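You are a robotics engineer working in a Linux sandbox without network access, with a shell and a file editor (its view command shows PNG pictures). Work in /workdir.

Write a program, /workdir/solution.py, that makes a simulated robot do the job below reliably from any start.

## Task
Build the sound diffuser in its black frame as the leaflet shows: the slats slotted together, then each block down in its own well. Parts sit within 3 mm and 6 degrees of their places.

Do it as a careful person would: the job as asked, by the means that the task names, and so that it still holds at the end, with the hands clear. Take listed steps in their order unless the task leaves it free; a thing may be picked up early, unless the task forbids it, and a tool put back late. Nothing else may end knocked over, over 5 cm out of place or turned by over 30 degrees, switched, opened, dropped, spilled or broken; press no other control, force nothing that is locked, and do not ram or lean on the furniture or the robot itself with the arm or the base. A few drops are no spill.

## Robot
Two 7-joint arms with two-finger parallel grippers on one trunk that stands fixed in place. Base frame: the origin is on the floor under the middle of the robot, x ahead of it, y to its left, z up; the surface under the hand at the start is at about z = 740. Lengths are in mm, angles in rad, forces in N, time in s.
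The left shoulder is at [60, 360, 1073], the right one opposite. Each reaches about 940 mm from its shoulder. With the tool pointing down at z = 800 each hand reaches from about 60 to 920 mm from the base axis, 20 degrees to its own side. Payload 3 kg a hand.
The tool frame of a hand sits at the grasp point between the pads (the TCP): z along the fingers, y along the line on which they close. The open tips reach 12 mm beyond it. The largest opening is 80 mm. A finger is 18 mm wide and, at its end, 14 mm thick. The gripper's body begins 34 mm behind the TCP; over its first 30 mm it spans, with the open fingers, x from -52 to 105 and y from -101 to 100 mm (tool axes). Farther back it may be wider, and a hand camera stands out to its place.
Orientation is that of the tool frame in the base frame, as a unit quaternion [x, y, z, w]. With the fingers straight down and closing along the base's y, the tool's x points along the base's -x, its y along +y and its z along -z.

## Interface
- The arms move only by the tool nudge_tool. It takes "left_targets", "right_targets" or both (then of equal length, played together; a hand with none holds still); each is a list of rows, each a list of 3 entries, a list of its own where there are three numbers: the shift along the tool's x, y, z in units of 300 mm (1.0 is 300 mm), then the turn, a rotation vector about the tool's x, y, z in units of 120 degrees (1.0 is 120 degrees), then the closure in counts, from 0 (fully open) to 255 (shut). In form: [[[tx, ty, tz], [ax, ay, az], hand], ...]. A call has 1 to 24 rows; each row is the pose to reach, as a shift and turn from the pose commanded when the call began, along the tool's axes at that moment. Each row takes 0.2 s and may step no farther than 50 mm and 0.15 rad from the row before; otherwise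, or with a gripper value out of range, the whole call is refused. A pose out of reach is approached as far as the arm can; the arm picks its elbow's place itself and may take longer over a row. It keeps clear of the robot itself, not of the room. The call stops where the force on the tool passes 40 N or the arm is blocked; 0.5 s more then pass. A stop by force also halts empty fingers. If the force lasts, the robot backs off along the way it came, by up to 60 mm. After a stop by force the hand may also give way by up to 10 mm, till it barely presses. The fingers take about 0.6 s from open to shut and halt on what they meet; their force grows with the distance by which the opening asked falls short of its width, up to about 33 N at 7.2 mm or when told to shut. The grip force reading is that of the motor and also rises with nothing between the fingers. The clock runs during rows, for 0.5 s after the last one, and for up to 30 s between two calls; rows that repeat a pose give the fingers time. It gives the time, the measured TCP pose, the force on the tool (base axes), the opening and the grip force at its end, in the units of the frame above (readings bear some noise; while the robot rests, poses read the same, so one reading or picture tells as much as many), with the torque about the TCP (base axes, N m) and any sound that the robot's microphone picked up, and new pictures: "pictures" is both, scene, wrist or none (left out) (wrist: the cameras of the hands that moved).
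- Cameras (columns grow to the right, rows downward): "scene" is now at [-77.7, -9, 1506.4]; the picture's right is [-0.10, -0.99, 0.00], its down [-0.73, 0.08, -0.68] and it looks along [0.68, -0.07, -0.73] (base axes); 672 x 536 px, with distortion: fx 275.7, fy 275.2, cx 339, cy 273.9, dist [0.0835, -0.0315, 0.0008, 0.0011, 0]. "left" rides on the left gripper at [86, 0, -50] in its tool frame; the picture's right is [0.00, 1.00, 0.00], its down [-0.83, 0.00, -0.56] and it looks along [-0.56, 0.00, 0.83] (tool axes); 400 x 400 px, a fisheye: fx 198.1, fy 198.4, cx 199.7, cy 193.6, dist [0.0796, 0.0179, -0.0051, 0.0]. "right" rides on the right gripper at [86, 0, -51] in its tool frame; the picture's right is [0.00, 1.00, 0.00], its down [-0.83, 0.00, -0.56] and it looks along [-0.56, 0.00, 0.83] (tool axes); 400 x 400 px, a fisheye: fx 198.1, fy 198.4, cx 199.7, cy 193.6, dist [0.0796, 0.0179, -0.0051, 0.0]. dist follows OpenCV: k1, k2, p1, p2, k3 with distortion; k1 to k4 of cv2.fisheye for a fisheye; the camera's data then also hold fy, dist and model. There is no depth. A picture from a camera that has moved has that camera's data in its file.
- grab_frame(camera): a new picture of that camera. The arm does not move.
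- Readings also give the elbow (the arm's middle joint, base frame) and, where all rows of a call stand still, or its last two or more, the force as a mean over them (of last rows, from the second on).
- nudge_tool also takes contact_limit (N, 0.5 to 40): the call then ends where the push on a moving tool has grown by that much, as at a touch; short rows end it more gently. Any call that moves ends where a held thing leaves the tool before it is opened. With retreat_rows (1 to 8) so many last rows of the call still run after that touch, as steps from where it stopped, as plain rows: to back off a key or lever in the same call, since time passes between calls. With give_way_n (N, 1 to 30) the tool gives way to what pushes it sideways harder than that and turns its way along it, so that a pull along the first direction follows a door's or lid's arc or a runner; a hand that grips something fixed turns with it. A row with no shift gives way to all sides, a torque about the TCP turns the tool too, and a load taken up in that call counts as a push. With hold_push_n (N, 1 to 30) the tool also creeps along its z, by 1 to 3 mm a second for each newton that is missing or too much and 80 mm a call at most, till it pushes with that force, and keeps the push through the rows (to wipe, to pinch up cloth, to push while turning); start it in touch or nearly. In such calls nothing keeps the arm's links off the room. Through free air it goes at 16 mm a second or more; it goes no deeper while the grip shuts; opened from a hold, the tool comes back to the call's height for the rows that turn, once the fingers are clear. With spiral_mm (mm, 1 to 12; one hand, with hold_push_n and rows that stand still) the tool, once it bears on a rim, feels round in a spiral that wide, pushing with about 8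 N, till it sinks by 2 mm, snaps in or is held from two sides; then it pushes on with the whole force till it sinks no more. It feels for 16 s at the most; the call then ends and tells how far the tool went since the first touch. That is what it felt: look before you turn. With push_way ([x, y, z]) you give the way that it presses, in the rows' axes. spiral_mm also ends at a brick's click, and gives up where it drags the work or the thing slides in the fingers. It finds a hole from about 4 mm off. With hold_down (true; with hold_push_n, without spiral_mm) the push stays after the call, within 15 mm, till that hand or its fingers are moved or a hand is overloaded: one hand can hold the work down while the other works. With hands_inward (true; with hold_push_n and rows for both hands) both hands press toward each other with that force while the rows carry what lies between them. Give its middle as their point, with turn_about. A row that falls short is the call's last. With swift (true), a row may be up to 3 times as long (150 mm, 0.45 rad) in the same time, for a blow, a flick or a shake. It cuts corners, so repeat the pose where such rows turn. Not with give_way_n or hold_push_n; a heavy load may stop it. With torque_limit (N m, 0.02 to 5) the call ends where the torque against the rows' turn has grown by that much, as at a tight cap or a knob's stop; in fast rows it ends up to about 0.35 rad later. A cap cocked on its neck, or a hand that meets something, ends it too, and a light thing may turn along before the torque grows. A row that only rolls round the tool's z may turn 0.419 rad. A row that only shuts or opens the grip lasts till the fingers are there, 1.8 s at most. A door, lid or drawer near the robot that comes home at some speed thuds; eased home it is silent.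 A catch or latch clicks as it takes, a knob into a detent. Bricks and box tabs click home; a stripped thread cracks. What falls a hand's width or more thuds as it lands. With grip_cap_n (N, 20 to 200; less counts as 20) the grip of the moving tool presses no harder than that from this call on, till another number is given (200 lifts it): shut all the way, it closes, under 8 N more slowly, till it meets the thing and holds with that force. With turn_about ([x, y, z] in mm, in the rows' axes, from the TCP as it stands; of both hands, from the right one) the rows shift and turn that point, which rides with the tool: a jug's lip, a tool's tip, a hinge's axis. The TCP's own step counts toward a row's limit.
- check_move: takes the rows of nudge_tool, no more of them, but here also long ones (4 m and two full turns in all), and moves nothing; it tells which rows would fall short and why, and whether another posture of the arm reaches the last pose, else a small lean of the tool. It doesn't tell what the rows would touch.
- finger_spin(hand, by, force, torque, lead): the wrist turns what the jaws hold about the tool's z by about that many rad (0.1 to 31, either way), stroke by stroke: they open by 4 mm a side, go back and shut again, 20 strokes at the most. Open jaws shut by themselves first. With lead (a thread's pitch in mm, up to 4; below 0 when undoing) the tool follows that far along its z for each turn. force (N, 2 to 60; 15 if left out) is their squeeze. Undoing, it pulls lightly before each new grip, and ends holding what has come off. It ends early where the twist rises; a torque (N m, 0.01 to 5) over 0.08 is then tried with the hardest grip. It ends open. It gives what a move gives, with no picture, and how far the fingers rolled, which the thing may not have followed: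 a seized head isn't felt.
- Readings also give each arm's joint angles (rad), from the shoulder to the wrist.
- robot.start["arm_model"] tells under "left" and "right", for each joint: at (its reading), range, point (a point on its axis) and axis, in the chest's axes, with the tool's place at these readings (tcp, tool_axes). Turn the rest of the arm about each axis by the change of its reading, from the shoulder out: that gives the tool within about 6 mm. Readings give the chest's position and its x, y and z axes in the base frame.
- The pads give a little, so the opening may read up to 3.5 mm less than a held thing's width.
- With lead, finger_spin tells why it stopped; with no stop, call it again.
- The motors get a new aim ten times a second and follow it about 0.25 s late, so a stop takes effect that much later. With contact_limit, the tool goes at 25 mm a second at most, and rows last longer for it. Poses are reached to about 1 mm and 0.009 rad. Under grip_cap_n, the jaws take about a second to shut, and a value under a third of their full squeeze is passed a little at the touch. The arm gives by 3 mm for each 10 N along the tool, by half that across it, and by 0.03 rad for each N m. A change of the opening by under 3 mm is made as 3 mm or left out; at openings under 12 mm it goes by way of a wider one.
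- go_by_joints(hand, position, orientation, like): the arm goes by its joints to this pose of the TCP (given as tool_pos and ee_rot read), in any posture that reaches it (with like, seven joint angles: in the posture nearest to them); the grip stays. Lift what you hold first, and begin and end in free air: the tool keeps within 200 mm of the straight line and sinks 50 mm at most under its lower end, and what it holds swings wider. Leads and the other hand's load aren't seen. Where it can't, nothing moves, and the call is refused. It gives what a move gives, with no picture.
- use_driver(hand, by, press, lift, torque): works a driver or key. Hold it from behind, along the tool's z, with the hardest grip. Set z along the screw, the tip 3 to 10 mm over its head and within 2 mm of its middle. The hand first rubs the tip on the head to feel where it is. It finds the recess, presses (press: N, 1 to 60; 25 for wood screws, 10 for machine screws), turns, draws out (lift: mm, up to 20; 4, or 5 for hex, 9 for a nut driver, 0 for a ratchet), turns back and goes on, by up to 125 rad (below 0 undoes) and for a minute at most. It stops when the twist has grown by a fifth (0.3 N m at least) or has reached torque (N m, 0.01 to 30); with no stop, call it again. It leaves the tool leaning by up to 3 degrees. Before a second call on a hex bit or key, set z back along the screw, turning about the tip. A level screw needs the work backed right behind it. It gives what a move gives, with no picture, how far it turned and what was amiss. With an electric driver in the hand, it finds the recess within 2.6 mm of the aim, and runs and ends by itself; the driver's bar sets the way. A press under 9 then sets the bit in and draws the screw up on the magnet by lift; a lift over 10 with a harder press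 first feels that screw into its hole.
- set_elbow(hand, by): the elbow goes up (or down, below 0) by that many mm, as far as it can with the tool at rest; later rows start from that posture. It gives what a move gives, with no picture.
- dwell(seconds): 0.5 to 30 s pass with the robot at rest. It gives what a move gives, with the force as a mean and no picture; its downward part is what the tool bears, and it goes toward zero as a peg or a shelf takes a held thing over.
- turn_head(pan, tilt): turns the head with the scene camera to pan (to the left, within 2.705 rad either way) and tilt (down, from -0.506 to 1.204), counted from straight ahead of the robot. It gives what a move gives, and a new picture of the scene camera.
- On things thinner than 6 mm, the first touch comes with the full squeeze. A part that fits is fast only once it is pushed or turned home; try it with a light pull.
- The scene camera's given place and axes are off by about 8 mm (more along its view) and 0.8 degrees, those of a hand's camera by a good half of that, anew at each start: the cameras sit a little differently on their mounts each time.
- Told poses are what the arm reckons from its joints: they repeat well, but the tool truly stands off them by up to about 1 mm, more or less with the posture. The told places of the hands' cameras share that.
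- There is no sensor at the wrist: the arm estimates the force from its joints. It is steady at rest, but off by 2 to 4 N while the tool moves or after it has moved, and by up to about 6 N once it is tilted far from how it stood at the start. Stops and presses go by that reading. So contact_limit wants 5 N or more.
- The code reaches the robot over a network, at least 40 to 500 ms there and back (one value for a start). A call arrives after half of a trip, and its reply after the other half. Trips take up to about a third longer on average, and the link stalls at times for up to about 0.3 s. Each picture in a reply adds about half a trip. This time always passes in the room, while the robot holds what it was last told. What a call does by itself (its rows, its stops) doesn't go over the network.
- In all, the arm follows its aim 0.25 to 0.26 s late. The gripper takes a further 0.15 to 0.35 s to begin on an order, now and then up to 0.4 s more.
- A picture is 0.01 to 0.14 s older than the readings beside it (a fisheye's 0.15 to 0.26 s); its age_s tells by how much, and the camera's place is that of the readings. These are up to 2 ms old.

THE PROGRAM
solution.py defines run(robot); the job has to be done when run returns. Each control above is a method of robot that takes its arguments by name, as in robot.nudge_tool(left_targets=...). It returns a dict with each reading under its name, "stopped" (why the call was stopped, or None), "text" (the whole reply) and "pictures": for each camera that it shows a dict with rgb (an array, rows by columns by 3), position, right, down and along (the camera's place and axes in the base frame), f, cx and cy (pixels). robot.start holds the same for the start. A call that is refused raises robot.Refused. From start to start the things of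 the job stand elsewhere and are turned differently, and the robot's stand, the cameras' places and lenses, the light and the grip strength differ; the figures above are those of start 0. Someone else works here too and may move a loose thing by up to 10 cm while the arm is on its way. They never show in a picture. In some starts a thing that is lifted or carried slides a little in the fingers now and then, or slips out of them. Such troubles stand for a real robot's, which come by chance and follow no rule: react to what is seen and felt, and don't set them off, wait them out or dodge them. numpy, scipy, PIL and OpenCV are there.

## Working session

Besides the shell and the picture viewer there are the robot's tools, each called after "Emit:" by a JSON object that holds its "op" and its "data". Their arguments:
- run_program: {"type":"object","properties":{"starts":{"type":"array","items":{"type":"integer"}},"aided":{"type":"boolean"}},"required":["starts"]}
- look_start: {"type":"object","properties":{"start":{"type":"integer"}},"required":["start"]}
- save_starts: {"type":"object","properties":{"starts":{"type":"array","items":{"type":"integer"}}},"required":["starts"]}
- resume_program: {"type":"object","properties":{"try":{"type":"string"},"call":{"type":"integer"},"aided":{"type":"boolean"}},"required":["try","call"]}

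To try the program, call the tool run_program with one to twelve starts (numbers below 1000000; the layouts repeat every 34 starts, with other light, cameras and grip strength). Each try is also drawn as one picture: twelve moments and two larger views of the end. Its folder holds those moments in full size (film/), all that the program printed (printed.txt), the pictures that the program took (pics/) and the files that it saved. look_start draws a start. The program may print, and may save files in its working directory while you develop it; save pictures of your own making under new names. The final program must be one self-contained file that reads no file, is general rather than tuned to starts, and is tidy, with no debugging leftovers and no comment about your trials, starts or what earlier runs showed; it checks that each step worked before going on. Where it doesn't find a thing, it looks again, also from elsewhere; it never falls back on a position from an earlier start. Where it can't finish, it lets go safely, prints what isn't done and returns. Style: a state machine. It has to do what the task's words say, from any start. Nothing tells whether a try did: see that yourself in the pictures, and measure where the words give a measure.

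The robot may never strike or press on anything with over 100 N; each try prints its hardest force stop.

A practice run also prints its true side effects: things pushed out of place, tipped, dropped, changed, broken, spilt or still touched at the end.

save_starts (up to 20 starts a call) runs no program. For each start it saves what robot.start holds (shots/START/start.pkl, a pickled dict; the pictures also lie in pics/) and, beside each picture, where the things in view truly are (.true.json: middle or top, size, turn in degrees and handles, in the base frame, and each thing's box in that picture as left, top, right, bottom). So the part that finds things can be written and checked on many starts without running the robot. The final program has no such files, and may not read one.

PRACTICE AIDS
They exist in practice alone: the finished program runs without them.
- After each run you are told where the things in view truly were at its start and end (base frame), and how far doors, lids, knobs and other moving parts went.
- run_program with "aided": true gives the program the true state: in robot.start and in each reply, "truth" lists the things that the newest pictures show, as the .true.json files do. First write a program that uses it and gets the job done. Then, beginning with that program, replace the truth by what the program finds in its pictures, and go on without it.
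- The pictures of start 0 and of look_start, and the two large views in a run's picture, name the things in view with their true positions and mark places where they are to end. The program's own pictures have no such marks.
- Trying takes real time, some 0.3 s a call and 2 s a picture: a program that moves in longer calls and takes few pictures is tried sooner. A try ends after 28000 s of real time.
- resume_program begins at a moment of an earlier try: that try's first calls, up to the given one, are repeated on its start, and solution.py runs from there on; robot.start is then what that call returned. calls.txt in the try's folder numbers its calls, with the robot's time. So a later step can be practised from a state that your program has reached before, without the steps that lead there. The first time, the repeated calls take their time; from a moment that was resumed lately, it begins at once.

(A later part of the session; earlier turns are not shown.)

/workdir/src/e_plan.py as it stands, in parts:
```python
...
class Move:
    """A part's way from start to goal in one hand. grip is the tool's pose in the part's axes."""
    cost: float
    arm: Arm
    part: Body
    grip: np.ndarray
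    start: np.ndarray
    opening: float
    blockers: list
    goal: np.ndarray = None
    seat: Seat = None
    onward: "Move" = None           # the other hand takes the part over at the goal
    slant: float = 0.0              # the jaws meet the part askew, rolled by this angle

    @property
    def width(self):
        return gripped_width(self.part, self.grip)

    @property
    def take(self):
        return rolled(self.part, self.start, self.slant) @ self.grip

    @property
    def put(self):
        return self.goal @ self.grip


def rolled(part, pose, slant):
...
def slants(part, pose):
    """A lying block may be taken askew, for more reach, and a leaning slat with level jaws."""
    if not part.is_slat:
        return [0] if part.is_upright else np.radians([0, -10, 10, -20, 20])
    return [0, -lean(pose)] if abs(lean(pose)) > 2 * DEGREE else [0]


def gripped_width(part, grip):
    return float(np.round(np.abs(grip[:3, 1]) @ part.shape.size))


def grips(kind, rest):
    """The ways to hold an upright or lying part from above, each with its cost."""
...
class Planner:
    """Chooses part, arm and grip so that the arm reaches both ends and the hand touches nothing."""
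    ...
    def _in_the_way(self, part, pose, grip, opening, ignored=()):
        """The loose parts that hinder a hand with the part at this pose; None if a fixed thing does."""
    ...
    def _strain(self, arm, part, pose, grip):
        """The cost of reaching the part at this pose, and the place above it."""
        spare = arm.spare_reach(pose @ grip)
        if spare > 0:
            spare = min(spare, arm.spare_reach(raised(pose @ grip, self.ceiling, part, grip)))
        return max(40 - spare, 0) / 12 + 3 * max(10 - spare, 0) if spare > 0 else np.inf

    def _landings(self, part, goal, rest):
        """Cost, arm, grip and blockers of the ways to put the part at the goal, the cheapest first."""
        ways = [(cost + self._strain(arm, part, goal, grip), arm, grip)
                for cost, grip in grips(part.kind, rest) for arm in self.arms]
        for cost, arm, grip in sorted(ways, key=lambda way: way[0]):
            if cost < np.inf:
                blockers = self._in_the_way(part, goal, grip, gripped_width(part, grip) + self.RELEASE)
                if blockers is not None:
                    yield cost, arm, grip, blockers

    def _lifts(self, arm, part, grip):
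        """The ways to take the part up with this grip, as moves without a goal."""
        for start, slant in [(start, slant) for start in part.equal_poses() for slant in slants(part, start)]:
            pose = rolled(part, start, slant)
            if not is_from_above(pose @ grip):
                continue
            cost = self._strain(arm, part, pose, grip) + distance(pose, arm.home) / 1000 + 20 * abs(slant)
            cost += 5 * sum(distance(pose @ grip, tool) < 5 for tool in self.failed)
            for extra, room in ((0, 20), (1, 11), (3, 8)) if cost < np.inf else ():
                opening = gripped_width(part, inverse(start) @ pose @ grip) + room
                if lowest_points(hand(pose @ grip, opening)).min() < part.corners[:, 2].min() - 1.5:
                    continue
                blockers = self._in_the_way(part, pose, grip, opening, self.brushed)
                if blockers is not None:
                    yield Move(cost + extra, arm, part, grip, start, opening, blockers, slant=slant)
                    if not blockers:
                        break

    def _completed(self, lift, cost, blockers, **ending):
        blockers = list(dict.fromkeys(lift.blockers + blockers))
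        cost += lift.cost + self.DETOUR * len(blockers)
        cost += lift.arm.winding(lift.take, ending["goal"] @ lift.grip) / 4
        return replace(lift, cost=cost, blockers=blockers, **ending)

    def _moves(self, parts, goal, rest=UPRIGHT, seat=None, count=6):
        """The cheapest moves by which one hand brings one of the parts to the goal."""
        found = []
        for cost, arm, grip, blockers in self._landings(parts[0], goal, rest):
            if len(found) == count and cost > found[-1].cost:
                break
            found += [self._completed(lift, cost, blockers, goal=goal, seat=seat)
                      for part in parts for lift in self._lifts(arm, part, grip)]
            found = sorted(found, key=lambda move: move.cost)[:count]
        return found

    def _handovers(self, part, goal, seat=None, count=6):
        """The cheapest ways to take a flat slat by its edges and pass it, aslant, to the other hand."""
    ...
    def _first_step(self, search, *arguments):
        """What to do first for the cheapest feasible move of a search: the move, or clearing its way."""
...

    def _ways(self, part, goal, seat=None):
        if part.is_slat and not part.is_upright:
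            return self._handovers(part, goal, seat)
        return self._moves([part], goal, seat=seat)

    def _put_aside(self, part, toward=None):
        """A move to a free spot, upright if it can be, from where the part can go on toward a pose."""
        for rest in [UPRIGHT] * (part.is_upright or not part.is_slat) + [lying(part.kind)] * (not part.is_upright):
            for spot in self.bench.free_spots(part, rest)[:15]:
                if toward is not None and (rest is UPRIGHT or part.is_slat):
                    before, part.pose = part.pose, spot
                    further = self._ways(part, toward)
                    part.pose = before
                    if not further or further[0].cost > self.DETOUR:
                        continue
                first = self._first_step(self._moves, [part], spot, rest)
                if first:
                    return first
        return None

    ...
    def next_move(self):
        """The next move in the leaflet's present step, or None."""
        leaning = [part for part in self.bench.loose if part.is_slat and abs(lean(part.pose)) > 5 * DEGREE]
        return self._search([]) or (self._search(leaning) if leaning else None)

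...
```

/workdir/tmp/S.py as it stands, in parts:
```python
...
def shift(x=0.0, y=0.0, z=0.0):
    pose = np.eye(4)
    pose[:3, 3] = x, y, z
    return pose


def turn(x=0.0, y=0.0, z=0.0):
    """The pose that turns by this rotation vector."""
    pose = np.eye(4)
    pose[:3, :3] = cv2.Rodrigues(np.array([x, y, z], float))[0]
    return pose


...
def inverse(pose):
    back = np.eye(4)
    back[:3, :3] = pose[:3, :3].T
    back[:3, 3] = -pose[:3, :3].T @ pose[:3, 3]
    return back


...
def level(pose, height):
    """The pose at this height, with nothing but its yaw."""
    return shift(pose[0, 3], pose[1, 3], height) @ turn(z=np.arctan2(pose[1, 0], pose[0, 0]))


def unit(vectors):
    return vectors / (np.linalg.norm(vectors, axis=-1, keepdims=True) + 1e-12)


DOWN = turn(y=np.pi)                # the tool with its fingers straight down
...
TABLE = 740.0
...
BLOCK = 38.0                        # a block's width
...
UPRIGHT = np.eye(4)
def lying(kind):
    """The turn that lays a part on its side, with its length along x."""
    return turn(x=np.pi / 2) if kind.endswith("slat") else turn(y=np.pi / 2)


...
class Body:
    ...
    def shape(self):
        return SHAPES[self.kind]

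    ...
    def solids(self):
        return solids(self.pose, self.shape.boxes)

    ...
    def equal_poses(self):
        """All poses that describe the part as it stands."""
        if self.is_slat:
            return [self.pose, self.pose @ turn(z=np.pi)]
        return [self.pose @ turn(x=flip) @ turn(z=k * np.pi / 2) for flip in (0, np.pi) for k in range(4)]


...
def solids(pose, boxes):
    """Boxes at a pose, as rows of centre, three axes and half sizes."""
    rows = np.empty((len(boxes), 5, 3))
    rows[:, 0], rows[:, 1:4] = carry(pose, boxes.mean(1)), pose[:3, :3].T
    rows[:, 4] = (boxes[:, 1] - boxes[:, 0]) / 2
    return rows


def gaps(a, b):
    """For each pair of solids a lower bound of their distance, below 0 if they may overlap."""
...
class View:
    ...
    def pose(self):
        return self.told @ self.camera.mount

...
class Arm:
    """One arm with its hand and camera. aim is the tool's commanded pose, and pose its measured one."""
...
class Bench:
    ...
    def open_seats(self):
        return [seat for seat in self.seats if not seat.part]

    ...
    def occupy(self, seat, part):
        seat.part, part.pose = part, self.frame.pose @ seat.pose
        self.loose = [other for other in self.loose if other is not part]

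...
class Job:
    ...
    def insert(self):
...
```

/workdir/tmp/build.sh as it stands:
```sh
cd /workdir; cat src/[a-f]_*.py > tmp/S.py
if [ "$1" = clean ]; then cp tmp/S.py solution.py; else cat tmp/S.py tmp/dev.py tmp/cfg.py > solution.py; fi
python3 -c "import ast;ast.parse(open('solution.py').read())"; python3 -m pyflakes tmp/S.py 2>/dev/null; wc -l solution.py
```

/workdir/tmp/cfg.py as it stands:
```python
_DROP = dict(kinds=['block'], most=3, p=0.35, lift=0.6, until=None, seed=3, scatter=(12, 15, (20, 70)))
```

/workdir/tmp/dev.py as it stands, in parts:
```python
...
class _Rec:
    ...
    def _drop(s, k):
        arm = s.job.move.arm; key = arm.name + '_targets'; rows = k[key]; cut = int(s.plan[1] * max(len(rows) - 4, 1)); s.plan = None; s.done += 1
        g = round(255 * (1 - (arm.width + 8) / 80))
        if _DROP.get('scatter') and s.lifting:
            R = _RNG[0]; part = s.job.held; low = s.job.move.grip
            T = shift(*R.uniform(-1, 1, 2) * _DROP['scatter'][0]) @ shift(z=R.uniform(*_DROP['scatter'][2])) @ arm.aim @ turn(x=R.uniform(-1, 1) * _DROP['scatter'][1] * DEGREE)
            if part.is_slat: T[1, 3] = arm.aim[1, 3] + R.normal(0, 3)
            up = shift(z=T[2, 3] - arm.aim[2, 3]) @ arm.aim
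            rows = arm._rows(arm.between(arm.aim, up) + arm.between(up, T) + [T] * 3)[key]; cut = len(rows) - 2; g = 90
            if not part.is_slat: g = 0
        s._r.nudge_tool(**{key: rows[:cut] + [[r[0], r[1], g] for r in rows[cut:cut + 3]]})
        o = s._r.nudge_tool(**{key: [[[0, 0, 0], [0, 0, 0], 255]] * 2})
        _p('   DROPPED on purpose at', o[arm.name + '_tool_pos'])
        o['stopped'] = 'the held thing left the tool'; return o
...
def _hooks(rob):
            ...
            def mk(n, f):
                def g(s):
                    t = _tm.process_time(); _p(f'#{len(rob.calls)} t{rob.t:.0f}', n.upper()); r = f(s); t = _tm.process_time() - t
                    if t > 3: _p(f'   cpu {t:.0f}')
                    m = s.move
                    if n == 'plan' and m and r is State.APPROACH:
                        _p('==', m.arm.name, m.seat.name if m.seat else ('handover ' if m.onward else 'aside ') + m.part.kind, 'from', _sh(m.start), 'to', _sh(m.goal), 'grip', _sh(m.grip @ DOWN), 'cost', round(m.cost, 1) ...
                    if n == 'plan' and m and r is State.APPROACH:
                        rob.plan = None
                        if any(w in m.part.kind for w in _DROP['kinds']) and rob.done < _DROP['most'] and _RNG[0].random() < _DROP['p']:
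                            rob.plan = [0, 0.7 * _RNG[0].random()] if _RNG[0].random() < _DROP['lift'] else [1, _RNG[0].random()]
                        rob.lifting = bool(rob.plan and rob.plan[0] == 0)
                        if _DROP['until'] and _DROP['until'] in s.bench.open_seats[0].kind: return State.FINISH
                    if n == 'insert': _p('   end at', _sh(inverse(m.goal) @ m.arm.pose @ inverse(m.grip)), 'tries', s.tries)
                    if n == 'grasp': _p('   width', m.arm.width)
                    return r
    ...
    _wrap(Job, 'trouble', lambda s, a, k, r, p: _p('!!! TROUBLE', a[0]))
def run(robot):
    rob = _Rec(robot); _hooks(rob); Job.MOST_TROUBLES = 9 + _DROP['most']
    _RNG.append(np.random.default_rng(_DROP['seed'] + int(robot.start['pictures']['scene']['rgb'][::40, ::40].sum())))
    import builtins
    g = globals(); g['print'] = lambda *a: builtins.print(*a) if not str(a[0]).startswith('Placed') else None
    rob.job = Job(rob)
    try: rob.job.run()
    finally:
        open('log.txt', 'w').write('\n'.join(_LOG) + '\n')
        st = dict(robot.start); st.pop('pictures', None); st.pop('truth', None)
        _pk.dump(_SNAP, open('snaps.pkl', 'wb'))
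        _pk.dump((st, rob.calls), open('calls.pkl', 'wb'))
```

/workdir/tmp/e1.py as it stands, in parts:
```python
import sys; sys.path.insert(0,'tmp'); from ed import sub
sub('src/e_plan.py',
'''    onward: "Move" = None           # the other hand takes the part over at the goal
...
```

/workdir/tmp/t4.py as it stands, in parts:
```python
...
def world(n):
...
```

```bash
cd /workdir && cat tmp/t16.py; cat tmp/dbg.py; sed -n 12,14p tmp/t4.py; grep "^==" runs/017_start6[34]/log.txt | grep aside | tr -s ' ' | cut -c1-250
```

```text
# offline: slats fallen in the tray (2-D settling), can the planner finish the slats?
import sys; sys.path.insert(0,'/workdir/tmp')
src=open('/workdir/tmp/t4.py').read().split('for n in map')[0]; exec(src)
def settle(x,th,stand,own):
    """cross-section poses: returns x,z,theta"""
    boxes=[(c+a,c+b,8.5) for c in own for a,b in((-7,-2.9),(2.9,7))]+[(c-2.5,c+2.5,28) for c in stand]
    u=np.linspace(-14,14,57); P=np.array([(s,t) for s in(-2.5,2.5) for t in u]+[(s,t) for t in(-14,14) for s in np.linspace(-2.5,2.5,6)])
    def z(x,th):
        px=x+P[:,0]*np.cos(th)+P[:,1]*np.sin(th); pz=-P[:,0]*np.sin(th)+P[:,1]*np.cos(th); h=np.zeros(len(px))
        for a,b,t in boxes: h[(px>a)&(px<b)]=t
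        return (h-pz).max()
    cur=z(x,th)
    for i in range(3000):
        dx,dt=rng.normal(0,.3),rng.normal(0,.02); n=z(x+dx,th+dt)
        if n<cur-FR*abs(dx)*0.5: x,th,cur=x+dx,th+dt,n
    return x,cur,th
seed=int(sys.argv[1]); rng=np.random.default_rng(seed)
for trial in range(int(sys.argv[2])):
    n=int(rng.integers(34)); r,b,CX,CY,k=world(n); arms=[S.Arm(r,'left'),S.Arm(r,'right')]; P=S.Planner(b,arms,lambda m:True); out=[]; t=time.time()
    b.holders=[S.Body('holder',p.pose) for p in b.loose if p.is_slat]; own=[h.pose[0,3] for h in b.holders]
    at=int(rng.choice([0,0,0,1,2,2,3,4])); count=0; FR=rng.uniform(0.3,3); desc=''
    while b.open_seats[0].kind.endswith('slat') and len(out)<20:
        m=P.next_move()
        if not m: out.append('STUCK'); break
        if m.seat and count==at and not desc:
            p=m.part; stand=[q.pose[0,3] for q in b.loose if q.is_slat and q is not p]
            while True:
                x,z,th=settle(p.pose[0,3]+rng.uniform(-28,28),rng.uniform(-1.5,1.5),stand,own)
                if abs(th)>.1 and abs(th)<2.3: break
            desc=f'{p.kind[0]}{at} dx{x-p.pose[0,3]:.0f} z{z:.0f} th{np.degrees(th):.0f}'
            p.pose=S.shift(x,p.pose[1,3]+rng.normal(0,2),744+z)@S.turn(y=th)@S.turn(z=np.pi/2); out=['!']; continue
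        count+=m.seat is not None
        g=m.grip; off=abs(g[0,3])
        out.append(f"{m.arm.name[0].upper()}{m.part.kind[:2]}{'' if m.seat else 'H' if m.onward else 'P' if getattr(m,'pushes',0) else '>'}"+(f"o{off:.0f}" if off>1 else '')+(f"s{np.degrees(m.slant):.0f}" if m.slant else '')+(f"w{m.opening:.0f}" if m.opening not in(25,58,48) else '')+('^' if m.part.is_slat and g[2,3]>15 else ''))
        if m.onward: m=m.onward
        if m.seat: b.occupy(m.seat,m.part)
        else: m.part.pose=m.goal
    print(n,(int(CX),int(CY)),desc,f'{time.time()-t:.0f}s',' '.join(out),flush=True)
import sys,json,glob,pickle,time
import numpy as np, cv2
np.set_printoptions(suppress=True,precision=2,linewidth=200)
def pic(path):
    p=json.load(open(path[:-4]+'.json')); p['rgb']=cv2.imread(path)[:,:,::-1].copy(); return p
def mkview(S,path,cam,opening=80):
    p=pic(path); told=np.eye(4); told[:3,:3]=np.array([p['right'],p['down'],p['along']]).T; told[:3,3]=p['position']
    nom=np.eye(4); nom[:3,:3]=np.array([[0,1,0],[-.827,0,-.562],[-.562,0,.827]]).T; nom[:3,3]=[86,0,-50.5]
    return S.View(p,cam,told@np.linalg.inv(nom),opening)
def draw(S,view,bodies,others=None,sc=2,reach=2):
    im=np.clip(view.rgb,0,255)[:,:,::-1]; im=(255*(im/255.)**.8*(0.6+0.4*view.clear[...,None])).astype(np.uint8)
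    im=cv2.resize(im,None,fx=sc,fy=sc,interpolation=cv2.INTER_CUBIC)
    for b in bodies:
        m=S.Matches(view,b,bodies if others is None else others,reach)
        for u,a in zip(view.project(S.carry(b.pose,m.points)),m.agreeing()):
            cv2.circle(im,tuple((((u+.5)*sc-.5)*16).astype(int)),14,(0,255,0) if a else (0,0,255),-1,cv2.LINE_AA,4)
    return im[::-1,::-1].copy()
PAL={'wood':(60,140,190),'white':(255,255,255),'grey':(150,150,150),'black':(90,0,0),'orange':(0,100,255),'green':(0,200,0),'brown':(120,0,160),'yellow':(0,255,255)}
def classes(view):
    return sum(view.shares[k][...,None]*np.array(c) for k,c in PAL.items()).astype(np.uint8)[::-1,::-1].copy()
def tile(ims,cols,out='/workdir/tmp/t.png'):
    ims=list(ims)
    while len(ims)%cols: ims.append(np.zeros_like(ims[0]))
    cv2.imwrite(out,np.vstack([np.hstack(ims[i:i+cols]) for i in range(0,len(ims),cols)]))
def show(T):
    from scipy.spatial.transform import Rotation
    return f"{T[:3,3].round(2)} {Rotation.from_matrix(T[:3,:3]).as_euler('xyz',degrees=True).round(2)}"

_VC={}; _PF={}
def picfile(run,n):
    import os
    if run not in _PF:
        st,c=pickle.load(open(run+'/calls.pkl','rb')); files=sorted(glob.glob(run+'/pics/*.png'),key=lambda f:int(os.path.basename(f).split('_')[0]))[3:]
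        _PF[run]=dict(zip([i+1 for i,(_,k,o) in enumerate(c) if not isinstance(o,str) and o.get('pictures')],files))
    return _PF[run][n]
def restore(S,run,sn):
    """bench, views, part from a snapshot"""
    b=S.Bench()
    if sn['frame'] is not None: b.set_frame(sn['frame'].copy())
    if sn['leaflet'] is not None: b.leaflet=S.Body('leaflet',sn['leaflet'])
    for s,p in zip(b.seats,sn['seats']):
        if p is not None: s.part=S.Body(s.kind,p.copy())
    b.loose=[S.Body(k,p.copy()) for k,p in sn['loose']]
    views=[]
    for (n,h),tool,op,mount in sn['views']:
        if (run,n) not in _VC:
            if len(_VC)>40: _VC.clear()
            cam=S.Camera(); cam.mount=mount; _VC[run,n]=S.View(pic(picfile(run,n)),cam,tool,op); _VC[run,n].tag=(n,h)
        views.append(_VC[run,n])
    part=None
    if sn['part']: part=b.bodies[sn['part'][2]] if sn['part'][2] is not None else S.Body(sn['part'][0],sn['part'][1].copy())
    return b,views,part
def snaps(run,what=None,call=None):
    return [s for s in pickle.load(open(run+'/snaps.pkl','rb')) if (what is None or s['what']==what) and (call is None or s['call'] in call)]
        for t in json.load(open(f))['things']:
            if not any(np.allclose(t['centre'],u['centre']) for u in th): th.append(t)
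    b=S.Bench()
runs/017_start63/log.txt:== left aside brown block from [839.9 204.4 793.1][-0. -0. 0.4] to [441.6 11.4 792.5][0. 0. 0.] grip [ 0. 0. 43.9][ 0. -10. 0.] cost 1.6 open 58 slant 0
runs/017_start63/log.txt:== left aside brown block from [841.8 222.7 794.7][ 0. -0.3 1.9] to [440.6 11.4 792.5][0. 0. 0.] grip [ 0. 0. 51.9][ 0. -10. 0.] cost 3.0 open 49 slant 0
runs/017_start63/log.txt:== left aside brown block from [844.6 218.6 794.8][ 0.1 -0.1 1. ] to [400.2 10.5 792.5][0. 0. 0.] grip [ 0. 0. 51.9][ 0. -10. 0.] cost 2.2 open 58 slant 0
runs/017_start63/log.txt:== right aside white block from [ 679.5 -163.4 806.8][ 0.2 -0.8 3.6] to [ 402. -189. 762.5][0. 0. 0.] grip [ 0. 0. 12.5][ 0. -0. 180.] cost 0.5 open 58 slant 0
runs/017_start63/log.txt:== right aside green block from [ 739.3 -307.9 784.8][-0.1 -0.1 1.2] to [ 481.6 -389.3 782.5][0. 0. 0.] grip [ 0. 0. 32.5][ 0. -0. 0.] cost 0.4 open 58 slant 0
runs/017_start64/log.txt:== left aside brown block from [787.4 354.7 795.2][-0. -0. 0.9] to [391.5 161.6 792.5][0. 0. 0.] grip [ 0. 0. 42.5][ 0. -0. 0.] cost 0.5 open 58 slant 0
runs/017_start64/log.txt:== right aside white block from [ 479. -172.3 757.6][68.5 88.5 -8.2] to [ 430.6 -237.8 759. ][-0. 90. 0.] grip [-9. 0. 0.][-180. 90. 0.] cost 0.7 open 58 slant 0
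```

```bash
cd /workdir && cat tmp/t4.py | head -40
```

```text
# offline planner test on all layouts
import sys; sys.path.insert(0,'/workdir/tmp')
from dbg import *
import S
class Rob:
    Refused=KeyError
    def check_move(s,**k): return {'text':'ok'}
def world(n):
    r=Rob(); r.start=pickle.load(open(f'shots/{n}/start.pkl','rb'))
    th=json.load(open(f'shots/{n}/pics/000_scene.true.json'))['things']
    for f in glob.glob(f'shots/{n}/pics/*.true.json'):
        for t in json.load(open(f))['things']:
            if not any(np.allclose(t['centre'],u['centre']) for u in th): th.append(t)
    b=S.Bench()
    for t in th: b.loose.append(S.Body(t['name'].replace(' wooden',''),S.shift(*t['centre'])@S.turn(z=np.radians(t['yaw']))))
    ls=[p for p in b.loose if p.is_slat]; cy=ls[0].pose[1,3]-295; cx=min(p.pose[0,3] for p in ls)+70
    b.set_frame(S.shift(cx,cy,740)); b.leaflet=S.Body('leaflet',S.shift(cx+226,cy,740)@S.turn(y=.49))
    b.loose=[p for p in b.loose if p.kind!='brown block']
    for d in (-80,0,80): b.loose.append(S.Body('brown block',S.shift(cx+179,cy+295+d,796.5)))
    k=0
    for kind,c in b.missing.items():
        for i in range(c):
            b.loose.append(S.Body(kind,S.shift(cx+170,cy-420-70*k,744+S.SHAPES[kind].size[2]/2))); k+=1
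    return r,b,cx,cy,k
class FakePlan(S.Plan):
    def __init__(s,views,middle,radius,height): s.middle=np.asarray(middle,float); s.half=int(radius/s.CELL)
    def share(s,c):
        t=np.arange(-s.half,s.half+1)*s.CELL; x,y=np.meshgrid(s.middle[0]+t,s.middle[1]+t,indexing='ij')
        return ((x>CX-370)&((x<CX-115)|(abs(y-CY)>460))&(y-CY>-580)).astype(np.float32)
S.Plan=FakePlan
for n in map(int,sys.argv[1:]):
    r,b,CX,CY,k=world(n); arms=[S.Arm(r,'left'),S.Arm(r,'right')]; P=S.Planner(b,arms,lambda m:True); out=[]; t=time.time()
    while b.open_seats and len(out)<40:
        m=P.next_move()
        if not m: out.append('STUCK'); break
        g=m.grip; lean=np.degrees(np.arcsin(-g[2,0])); yaw=np.degrees(m.arm._split(m.goal@g)[3])
        off=np.hypot(*g[:2,3])
        out.append(f"{m.arm.name[0].upper()}{m.part.kind[0]}{'' if m.seat else '>'+str(m.goal[:2,3].round().astype(int))}"+(f"/{lean:.0f}" if abs(lean)>1 else '')+(f"o{off:.0f}" if off>1 else '')+(f"y{yaw:.0f}" if abs(yaw)>1 else ''))
        if m.seat: b.occupy(m.seat,m.part)
        else: m.part.pose=m.goal
```

```bash
cd /workdir && cp -r src tmp/src_ctx6 && python3 - <<'E'
import sys; sys.path.insert(0,'tmp'); from ed import sub
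sub('src/e_plan.py',
'''    slant: float = 0.0              # the jaws meet the part askew, rolled by this angle
''','''    slant: float = 0.0              # the jaws meet the part askew, rolled by this angle
    tip: tuple = (0, 0)             # the block is let go on an edge, and rocks onto its end from there
''',
'''        return self.goal @ self.grip

''','''        return tipped(self.part, self.goal, *self.tip) @ self.grip


def tipped(part, pose, x, y):
    """An upright block's pose when it is tipped over one of its lower edges, about its x or y."""
    edge = shift(*np.array([np.sign(y), -np.sign(x), -1]) * part.shape.size / 2)
    return pose @ edge @ turn(x, y) @ inverse(edge)

''',
'''    def _moves(self, parts, goal, rest=UPRIGHT, seat=None, count=6):
        """The cheapest moves by which one hand brings one of the parts to the goal."""
        found = []
        for cost, arm, grip, blockers in self._landings(parts[0], goal, rest):
            if len(found) == count and cost > found[-1].cost:
                break
            found += [self._completed(lift, cost, blockers, goal=goal, seat=seat)
''','''    def _moves(self, parts, goal, rest=UPRIGHT, seat=None, tip=(0, 0), count=6):
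        """The cheapest moves by which one hand brings one of the parts to the goal."""
        found = []
        for cost, arm, grip, blockers in self._landings(parts[0], tipped(parts[0], goal, *tip), rest):
            if len(found) == count and cost > found[-1].cost:
                break
            found += [self._completed(lift, cost, blockers, goal=goal, seat=seat, tip=tip)
''',
'''    def _ways(self, part, goal, seat=None):
        if part.is_slat and not part.is_upright:
            return self._handovers(part, goal, seat)
        return self._moves([part], goal, seat=seat)
''','''    def _righting(self, part, spot):
        """The cheapest moves that stand a lying block on a spot. The table leaves the hand no full quarter turn."""
        tip = 0.45 * np.arctan2(BLOCK, part.shape.size[2])
        return sorted((move for way in ((tip, 0), (-tip, 0), (0, tip), (0, -tip))
                       for move in self._moves([part], spot, tip=way, count=2)), key=lambda move: move.cost)

    def _goes_on(self, part, spot, goal):
        """Is there a plain way from the spot to the goal or, for a lying block, onto its end?"""
        before, part.pose = part.pose, spot
        if part.is_upright:
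            further = self._moves([part], goal)
        elif part.is_slat:
            further = self._handovers(part, goal)
        else:
            further = self._righting(part, level(spot @ inverse(lying(part.kind)), TABLE + part.shape.size[2] / 2))
        part.pose = before
        return bool(further) and further[0].cost < self.DETOUR
''',
'''                if toward is not None and (rest is UPRIGHT or part.is_slat):
                    before, part.pose = part.pose, spot
                    further = self._ways(part, toward)
                    part.pose = before
                    if not further or further[0].cost > self.DETOUR:
                        continue
                first = self._first_step(self._moves, [part], spot, rest)
                if first:
''','''                if toward is not None and not self._goes_on(part, spot, toward):
                    continue
                if rest is UPRIGHT and not part.is_upright:
                    first = self._first_step(self._righting, part, spot)
                else:
                    first = self._first_step(self._moves, [part], spot, rest)
                if first:
''')
E
grep -n "_ways\|replace(" src/*.py
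cat > tmp/t23.py <<'E'
# offline: fallen blocks
import sys; sys.path.insert(0,'/workdir/tmp')
src=open('/workdir/tmp/t4.py').read().split('for n in map')[0]; exec(src)
rng=np.random.default_rng(int(sys.argv[1]))
for trial in range(int(sys.argv[2])):
    n=int(rng.integers(34)); r,b,CX,CY,k=world(n); arms=[S.Arm(r,'left'),S.Arm(r,'right')]; P=S.Planner(b,arms,lambda m:True); out=[]
    b.holders=[S.Body('holder',p.pose) for p in b.loose if p.is_slat]
    at=6+int(rng.choice(list(range(14))+[0,1,2,3]))
    for s in b.seats[:at]:
        c=[p for p in b.loose if p.kind==s.kind]; b.occupy(s,min(c,key=lambda p:p.pose[0,3]+rng.normal(0,50)))
    kind=b.open_seats[0].kind; c=[p for p in b.loose if p.kind==kind]; p=c[rng.integers(len(c))]
    where=rng.choice(['near','near','near','frame','way']); h=p.shape.size[2]
    for i in range(300):
        o=b.frame.pose[:2,3]; a=p.pose[:2,3]
        xy=a+rng.normal(0,30,2) if where=='near' else o+rng.uniform(-1,1,2)*[60,105] if where=='frame' else a+(o-a)*rng.random()+rng.normal(0,40,2)
        if i==200: where='way'
        z=786 if where=='frame' else 744 if xy[0]>CX-95 and abs(xy[1]-CY)>140 else 740
        T=S.shift(*xy,z+19)@S.turn(z=rng.uniform(0,6.3))@S.lying(kind)
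        if S.gaps(S.solids(T,p.shape.hull),np.concatenate([q.solids for q in b.bodies+b.holders if q is not p])).min()>-0.1: break
    p.pose=T; t=time.time(); desc=f'{at} {kind[:5]} {where} {T[:3,3].round()} yaw{np.degrees(np.arctan2(T[1,2],T[0,2]))%180:.0f}'
    while b.open_seats and b.open_seats[0].kind==kind and len(out)<14:
        m=P.next_move()
        if not m: out.append('STUCK'); break
        tl=lambda T:f'{np.degrees(np.arccos(-T[2,2])):.0f}'
        out.append(f"{m.arm.name[0].upper()}{m.part.kind[:2]}{'*' if m.part is p else ''}{'' if m.seat else '>'}"+(f"s{np.degrees(m.slant):.0f}" if m.slant else '')+(f"({tl(m.take)}/{tl(m.put)} c{m.cost:.0f})" if not m.part.is_upright else ''))
        if m.seat: b.occupy(m.seat,m.part)
        else: m.part.pose=m.goal
    print(n,(int(CX),int(CY)),desc,f'{time.time()-t:.0f}s',' '.join(out),flush=True)
E
sh tmp/build.sh; (timeout 500 python3 tmp/t23.py 1 20 > tmp/o1.txt 2>&1 &) ; timeout 500 python3 tmp/t23.py 2 20; sleep 5; cat tmp/o1.txt
```

```text
src/e_plan.py:202:        return replace(lift, cost=cost, blockers=blockers, **ending)
src/f_job.py:336:            self.move = replace(self.move, goal=self.planner.resting_place(self.move), seat=None, onward=None)
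1846 solution.py
28 (610, 10) 10 orang near [ 701. -246.  763.] yaw6 10s Ror Ror Ror Ror*>(50/42 c8) Ror*
26 (660, -40) 16 green near [ 878. -360.  763.] yaw15 103s Rgr*>(20/20 c3) Rgr*>(45/46 c5) Rgr*
7 (660, -140) 6 white frame [ 601. -214.  805.] yaw76 13s Rwh Rwh Rwh Rwh*>(50/22 c9) Rwh*
17 (660, -90) 19 brown near [812. 110. 763.] yaw46 142s Lbr*>(10/10 c3) Lbr*>(45/46 c5) Lbr*
13 (610, 10) 18 brown near [780. 344. 763.] yaw96 8s Lbr Lbr*>(45/46 c5) Lbr*
3 (660, 60) 6 white near [ 594. -321.  763.] yaw32 10s Lwh Rwh Rwh Rwh*>(45/27 c7) Rwh*
5 (610, 60) 8 white near [ 502. -120.  759.] yaw104 26s Rwh Ror> Ror> Rwh*>(45/27 c5) Rwh*
7 (660, -140) 11 orang near [ 594. -427.  763.] yaw112 5s Ror Ror Ror*>(45/31 c5) Ror*
11 (610, 10) 19 brown near [811. 226. 763.] yaw40 132s Lbr*>(0/0 c5) Lbr*>(45/46 c5) Lbr*
16 (610, -90) 15 green near [ 785. -507.  763.] yaw128 3s Rgr Rgr*>(45/34 c5) Rgr*
7 (660, -140) 16 green near [ 821. -524.  763.] yaw120 3s Rgr*>(45/46 c5) Rgr*
8 (710, -40) 11 orang way [ 673. -252.  763.] yaw113 15s Ror Ror Rgr> Ror*>(45/31 c5) Ror*
25 (660, -40) 18 brown way [836. 201. 763.] yaw39 136s Lbr Lbr*>(15/15 c2) Lbr*>(45/46 c5) Lbr*
17 (660, -90) 7 white near [ 612. -424.  763.] yaw103 10s Rwh Rwh Rwh*>s10(46/27 c11) Rwh*
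3 (660, 60) 7 white near [ 667. -249.  763.] yaw155 24s Rwh Rwh Ror> Ror> Rwh*>(45/27 c7) Rwh*
16 (610, -90) 6 white way [ 571. -234.  763.] yaw1 112s Rwh Rwh Rwh Rwh*>s10(10/0 c5) Rwh*>(45/27 c5) Rwh*
3 (660, 60) 6 white frame [644.  64. 805.] yaw100 122s Lwh Rwh Rwh Lwh*>(0/0 c1) Lwh*>(45/27 c5) Lwh*
```

```bash
cd /workdir && timeout 550 python3 -m cProfile -s cumtime tmp/t23.py 2 2 | head -32 | cut -c1-150
```

```text
28 (610, 10) 10 orang near [ 701. -246.  763.] yaw6 14s Ror Ror Ror Ror*>(50/42 c8) Ror*
26 (660, -40) 16 green near [ 878. -360.  763.] yaw15 148s Rgr*>(20/20 c3) Rgr*>(45/46 c5) Rgr*
         147215335 function calls (145981810 primitive calls) in 162.649 seconds

   Ordered by: cumulative time

   ncalls  tottime  percall  cumtime  percall filename:lineno(function)
    383/1    0.005    0.000  162.655  162.655 {built-in method builtins.exec}
        1    0.001    0.001  162.655  162.655 t23.py:1(<module>)
        8    0.000    0.000  161.814   20.227 S.py:1329(next_move)
        8    0.000    0.000  161.814   20.227 S.py:1334(_search)
       99    0.194    0.002  160.900    1.625 S.py:1246(_moves)
        3    0.002    0.001  158.285   52.762 S.py:1304(_put_aside)
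1333335/114525    0.418    0.000  150.319    0.001 {built-in method builtins.sorted}
       19    0.000    0.000  150.278    7.909 S.py:1286(_righting)
       43    0.000    0.000  150.278    3.495 S.py:1289(<genexpr>)
       23    0.000    0.000  143.507    6.239 S.py:1276(_first_step)
    40829    4.095    0.000   82.937    0.002 S.py:1222(_lifts)
    38954    0.185    0.000   77.155    0.002 S.py:1212(_landings)
    48255    2.393    0.000   58.530    0.001 S.py:1187(_in_the_way)
  1542090    7.627    0.000   42.192    0.000 S.py:1082(rolled)
   202414    0.662    0.000   39.071    0.000 S.py:1205(_strain)
   632887   11.798    0.000   32.836    0.000 S.py:275(gaps)
   285710    3.129    0.000   32.681    0.000 S.py:665(spare_reach)
   289596    2.651    0.000   27.381    0.000 S.py:658(_split)
  2544426    3.895    0.000   23.128    0.000 S.py:30(turn)
   300283    5.145    0.000   19.990    0.000 S.py:53(rotation_vector)
       19    0.000    0.000   17.394    0.915 S.py:1292(_goes_on)
   956579    5.064    0.000   15.757    0.000 S.py:267(solids)
  3164435    0.909    0.000   15.127    0.000 einsumfunc.py:1057(einsum)
  3164435   14.217    0.000   14.217    0.000 {built-in method numpy._core._multiarray_umath.c_einsum}
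  4208385   13.196    0.000   13.914    0.000 S.py:49(carry)
```

```bash
cd /workdir && cp tmp/src_ctx6/e_plan.py src/e_plan.py && python3 - <<'E'
import sys; sys.path.insert(0,'tmp'); from ed import sub
sub('src/e_plan.py',
'''        return self.goal @ self.grip

''','''        return landed(self.part, self.start, self.goal, self.grip) @ self.grip


def landed(part, start, goal, grip):
    """The pose in which the part is let go.

    The table leaves the hand no room for a full quarter turn. So a block that lay is set on one of
    its lower edges, well short of where it would topple, and rocks onto its end from there.
    """
    if part.is_slat or abs(start[2, 2]) > 0.7 or goal[2, 2] < 0.7:
        return goal
    x, y = np.round(unit(grip[:2, 2]))
    edge, tip = shift(*(x, y, -1) * part.shape.size / 2), 0.45 * np.arctan2(BLOCK, part.shape.size[2])
    return goal @ edge @ turn(-y * tip, x * tip) @ inverse(edge)

''',
'''        ways = [(cost + self._strain(arm, part, goal, grip), arm, grip)
                for cost, grip in grips(part.kind, rest) for arm in self.arms]
        for cost, arm, grip in sorted(ways, key=lambda way: way[0]):
            if cost < np.inf:
                blockers = self._in_the_way(part, goal, grip, gripped_width(part, grip) + self.RELEASE)
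''','''        ways = [(cost, grip, landed(part, part.pose, goal, grip)) for cost, grip in grips(part.kind, rest)]
        ways = [(cost + self._strain(arm, part, pose, grip), arm, grip, pose)
                for cost, grip, pose in ways for arm in self.arms]
        for cost, arm, grip, pose in sorted(ways, key=lambda way: way[0]):
            if cost < np.inf:
                blockers = self._in_the_way(part, pose, grip, gripped_width(part, grip) + self.RELEASE)
''',
'''        for start, slant in [(start, slant) for start in part.equal_poses() for slant in slants(part, start)]:
''','''        starts = [start for start in part.equal_poses() if (start @ grip)[2, 2] < -0.3]
        for start, slant in [(start, slant) for start in starts for slant in slants(part, start)]:
''',
'''    def _ways(self, part, goal, seat=None):
        if part.is_slat and not part.is_upright:
            return self._handovers(part, goal, seat)
        return self._moves([part], goal, seat=seat)
''','''    def _goes_on(self, part, spot, goal):
        """Is there a plain way from the spot to the goal or, for a lying block, onto its end?"""
        moved = Body(part.kind, spot)
        if not (moved.is_upright or moved.is_slat):
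            goal = level(spot @ inverse(lying(part.kind)), TABLE + part.shape.size[2] / 2)
        before, part.pose = part.pose, spot
        further = self._handovers(part, goal) if part.is_slat and not part.is_upright else self._moves([part], goal)
        part.pose = before
        return bool(further) and further[0].cost < self.DETOUR
''',
'''                if toward is not None and (rest is UPRIGHT or part.is_slat):
                    before, part.pose = part.pose, spot
                    further = self._ways(part, toward)
                    part.pose = before
                    if not further or further[0].cost > self.DETOUR:
                        continue
                first = self._first_step(self._moves, [part], spot, rest)
                if first:
                    return first
''','''                if toward is None or self._goes_on(part, spot, toward):
                    first = self._first_step(self._moves, [part], spot, rest)
                    if first:
                        return first
''')
sub('src/e_plan.py','''        moved = Body(part.kind, spot)
        if not (moved.is_upright or moved.is_slat):
            goal = level(spot @ inverse(lying(part.kind)), TABLE + part.shape.size[2] / 2)
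        before, part.pose = part.pose, spot
''','''        before, part.pose = part.pose, spot
        if not (part.is_upright or part.is_slat):
            goal = level(spot @ inverse(lying(part.kind)), TABLE + part.shape.size[2] / 2)
''')
E
sh tmp/build.sh; (timeout 500 python3 tmp/t23.py 3 40 > tmp/o1.txt 2>&1 &) ; timeout 500 python3 tmp/t23.py 2 40 > tmp/o2.txt 2>&1; sleep 5; cat tmp/o1.txt tmp/o2.txt | wc -l;  cat tmp/o1.txt tmp/o2.txt | cut -d')' -f2- | grep "STUCK\|\*>.*\*>\|Error" ; cat tmp/o1.txt tmp/o2.txt | grep -o "([0-9]*/[0-9]* " | sort | uniq -c | sort -rn | tr -s ' \n' ' '
```

```text
1841 solution.py
73
 12 orang frame [608. -73. 805.] yaw94 41s Ror Ror*>(0/0 c5) Ror*>(45/31 c5) Ror*
 17 brown near [925. 188. 763.] yaw128 32s Lbr Lbr Lbr*>s10(27/25 c13) Lbr*>(45/36 c5) Rbr*
 19 brown way [746. 152. 763.] yaw167 31s Lbr*>(0/0 c1) Lbr*>(45/36 c5) Lbr*
 13 orang near [ 811. -267.  763.] yaw60 28s Ror*>s-20(20/0 c12) Ror*>(45/31 c5) Ror*
 15 green near [ 927. -542.  763.] yaw33 21s Rgr Rgr*>s-20(28/20 c16) Rgr*>(45/34 c5) Rgr*
 16 green near [ 878. -360.  763.] yaw15 24s Rgr*>(20/20 c3) Rgr*>(45/34 c5) Rgr*
 19 brown near [812. 110. 763.] yaw46 34s Lbr*>(10/10 c3) Lbr*>(45/36 c5) Lbr*
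 19 brown near [811. 226. 763.] yaw40 33s Lbr*>(0/0 c5) Lbr*>(45/36 c5) Lbr*
 14 green near [ 741. -232.  763.] yaw147 30s Rgr Rgr Rgr*>(0/0 c1) Rgr*>(45/34 c5) Rgr*
 9 white way [ 636. -204.  763.] yaw48 34s Rwh*>s-10(10/0 c10) Rwh*>(45/27 c5) Rwh*
 17 brown way [ 872. -108.  759.] yaw48 62s Lbr Lbr STUCK
 10 orang near [ 783. -333.  763.] yaw56 30s Ror Ror Ror Ror*>s-20(20/0 c8) Ror*>(45/31 c5) Ror*
 17 brown way [741. 167. 763.] yaw155 32s Lbr Lbr Lbr*>(10/10 c2) Lbr*>(45/36 c5) Lbr*
 9 white way [ 708. -147.  759.] yaw86 63s Rgr> Rwh*>s20(20/0 c8) Rwh*>(45/27 c5) Rwh*
 22 (45/27 12 (45/31 11 (45/34 10 (45/36 4 (50/22 4 (0/0 3 (55/17 3 (20/0 2 (50/26 2 (46/36 2 (10/10 1 (57/17 1 (55/21 1 (51/22 1 (46/31 1 (46/27 1 (28/20 1 (27/25 1 (20/20 1 (10/0 
```

```bash
cd /workdir && python3 - <<'E'
import glob,re
for d in sorted(glob.glob('runs/01[3-7]_*')):
    L=open(d+'/log.txt').read().split('\n')
    i=[k for k,l in enumerate(L) if l.startswith('   parts')][0]
    s=[]
    for l in L[i+1:i+25]:
        if 'missing' in l: s.append(l.strip()); break
        if 'slat' in l: s.append(l.split()[0][0]+l.split()[-1][1:])
    ex=[l.split()[3][1:] for l in L if l.startswith('   examine') and 'slat' in l]
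    print(d[5:],*s,'| J',*[l.split()[1] for l in L[i:i+60] if l.startswith('   judged')][:3])
E
cat tmp/t21.py tmp/t19.py
```

```text
013_start34 l.83 s.82 l.71 s.72 s.69 missing {'short slat': 1} | J 0.7
013_start36 l.86 s.93 s.79 l.70 s.82 s.69 missing {} | J
013_start41 l.88 s.83 s.76 l.70 s.74 s.69 missing {} | J
013_start54 missing {'long slat': 2, 'short slat': 4, 'white block': 4, 'orange block': 4, 'green block': 3, 'brown block': 3} | J 0.65 0.85 0.66
014_start35 l.92 l.80 s.91 s.91 s.82 s.81 missing {} | J
014_start41 l.86 s.86 s.80 s.76 l.68 s.68 missing {} | J
014_start47 l.90 l.77 s.85 s.82 s.73 missing {'short slat': 1} | J 0.7
014_start54 l.83 s.89 s.87 s.77 l.78 s.72 missing {} | J
014_start57 l.91 l.81 s.93 s.91 s.87 s.83 missing {} | J
014_start61 l.86 s.82 s.76 missing {'long slat': 1, 'short slat': 2} | J 0.72 0.9 0.79
015_start39 l.89 l.76 s.93 s.88 s.87 s.84 missing {} | J
015_start42 l.85 s.89 s.85 l.76 s.71 s.70 missing {} | J
016_start43 l.86 s.91 s.85 l.69 s.65 missing {'short slat': 1} | J 0.71
016_start46 l.90 l.79 s.93 s.86 s.86 s.80 missing {} | J
016_start50 l.84 l.77 s.93 s.90 s.90 s.80 missing {} | J
016_start53 l.84 l.78 s.92 s.80 s.79 s.68 missing {} | J
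016_start57 l.90 l.82 s.90 s.88 s.81 s.78 missing {} | J
016_start61 l.83 s.87 s.86 l.62 s.67 missing {'short slat': 1} | J 0.65
017_start62 l.87 l.76 s.92 s.89 s.79 s.69 missing {} | J
017_start63 l.85 s.89 s.82 l.75 missing {'short slat': 2} | J 0.68 0.68
017_start64 l.90 l.85 s.93 s.92 s.90 s.86 missing {} | J
# redo a survey + judging offline (with the views of the following judge snapshots)
import sys; sys.path.insert(0,'/workdir/tmp')
from dbg import *
import S
for a in sys.argv[1:]:
    run,call=a.split(':'); run='runs/'+run; call=int(call); t=time.time()
    SN=snaps(run); sn=[s for s in SN if s['what']=='parts' and s['call']<=call][-1]; b,V,_=restore(S,run,sn); b.views=V
    n0=len(b.loose); b.find_parts(True)
    print(a,dict(b.missing),f'{time.time()-t:.0f}s'); 
    for g in b.guesses[:5]: print('   ',g.kind,show(g.pose),round(g.mark,2))
    js=[s for s in SN if s['what']=='judge' and sn['call']<s['call']<=call]
    if js and b.guesses:
        b.views=restore(S,run,js[0])[1]; l0=list(b.loose); b.judge_guess()
        print('  ->',[(g.kind,show(g.pose),round(g.mark,2)) for g in b.loose if g not in l0])
# show the views of a snapshot: RUN what call idx...
import sys; sys.path.insert(0,'/workdir/tmp')
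from dbg import *
import S
ims=[]
for a in sys.argv[1:]:
    run,what,call,*idx=a.split(','); run='runs/'+run
    sn=[s for s in snaps(run) if s['what']==what and s['call']<=int(call)][-1]; b,V,_=restore(S,run,sn)
    for i in idx:
        v=V[int(i)]; im=draw(S,v,[p for p in b.loose if p.is_slat],b.bodies,sc=2.5); ims.append(im[330:930,200:800])
tile(ims,3)
```

```bash
cd /workdir && python3 - <<'E'
import sys; sys.path.insert(0,'tmp'); from ed import sub
sub('tmp/dev.py','''            if part.is_slat: T[1, 3]''','''            if _DROP.get('topple') and not part.is_slat: T = shift(z=max(TABLE + 125 - T[2, 3], 0)) @ level(T @ DOWN, T[2, 3]) @ turn(z=R.uniform(-0.5, 0.5)) @ DOWN @ turn(y=0.9)
            if part.is_slat: T[1, 3]''',
'''                        if any(w in m.part.kind for w in _DROP['kinds']) and rob.done''','''                        if any(w in m.part.kind for w in _DROP['kinds']) and (m.seat or not _DROP.get('topple')) and rob.done''',
'''def run(robot):
    rob = _Rec''','''def run(robot):
    import warnings; warnings.simplefilter('ignore')
    rob = _Rec''')
E
echo "_DROP = dict(kinds=['block'], most=3, p=0.3, lift=0.7, topple=True, until=None, seed=4, scatter=(12, 5, (40, 60)))" > tmp/cfg.py && sh tmp/build.sh
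```

```text
1843 solution.py
```

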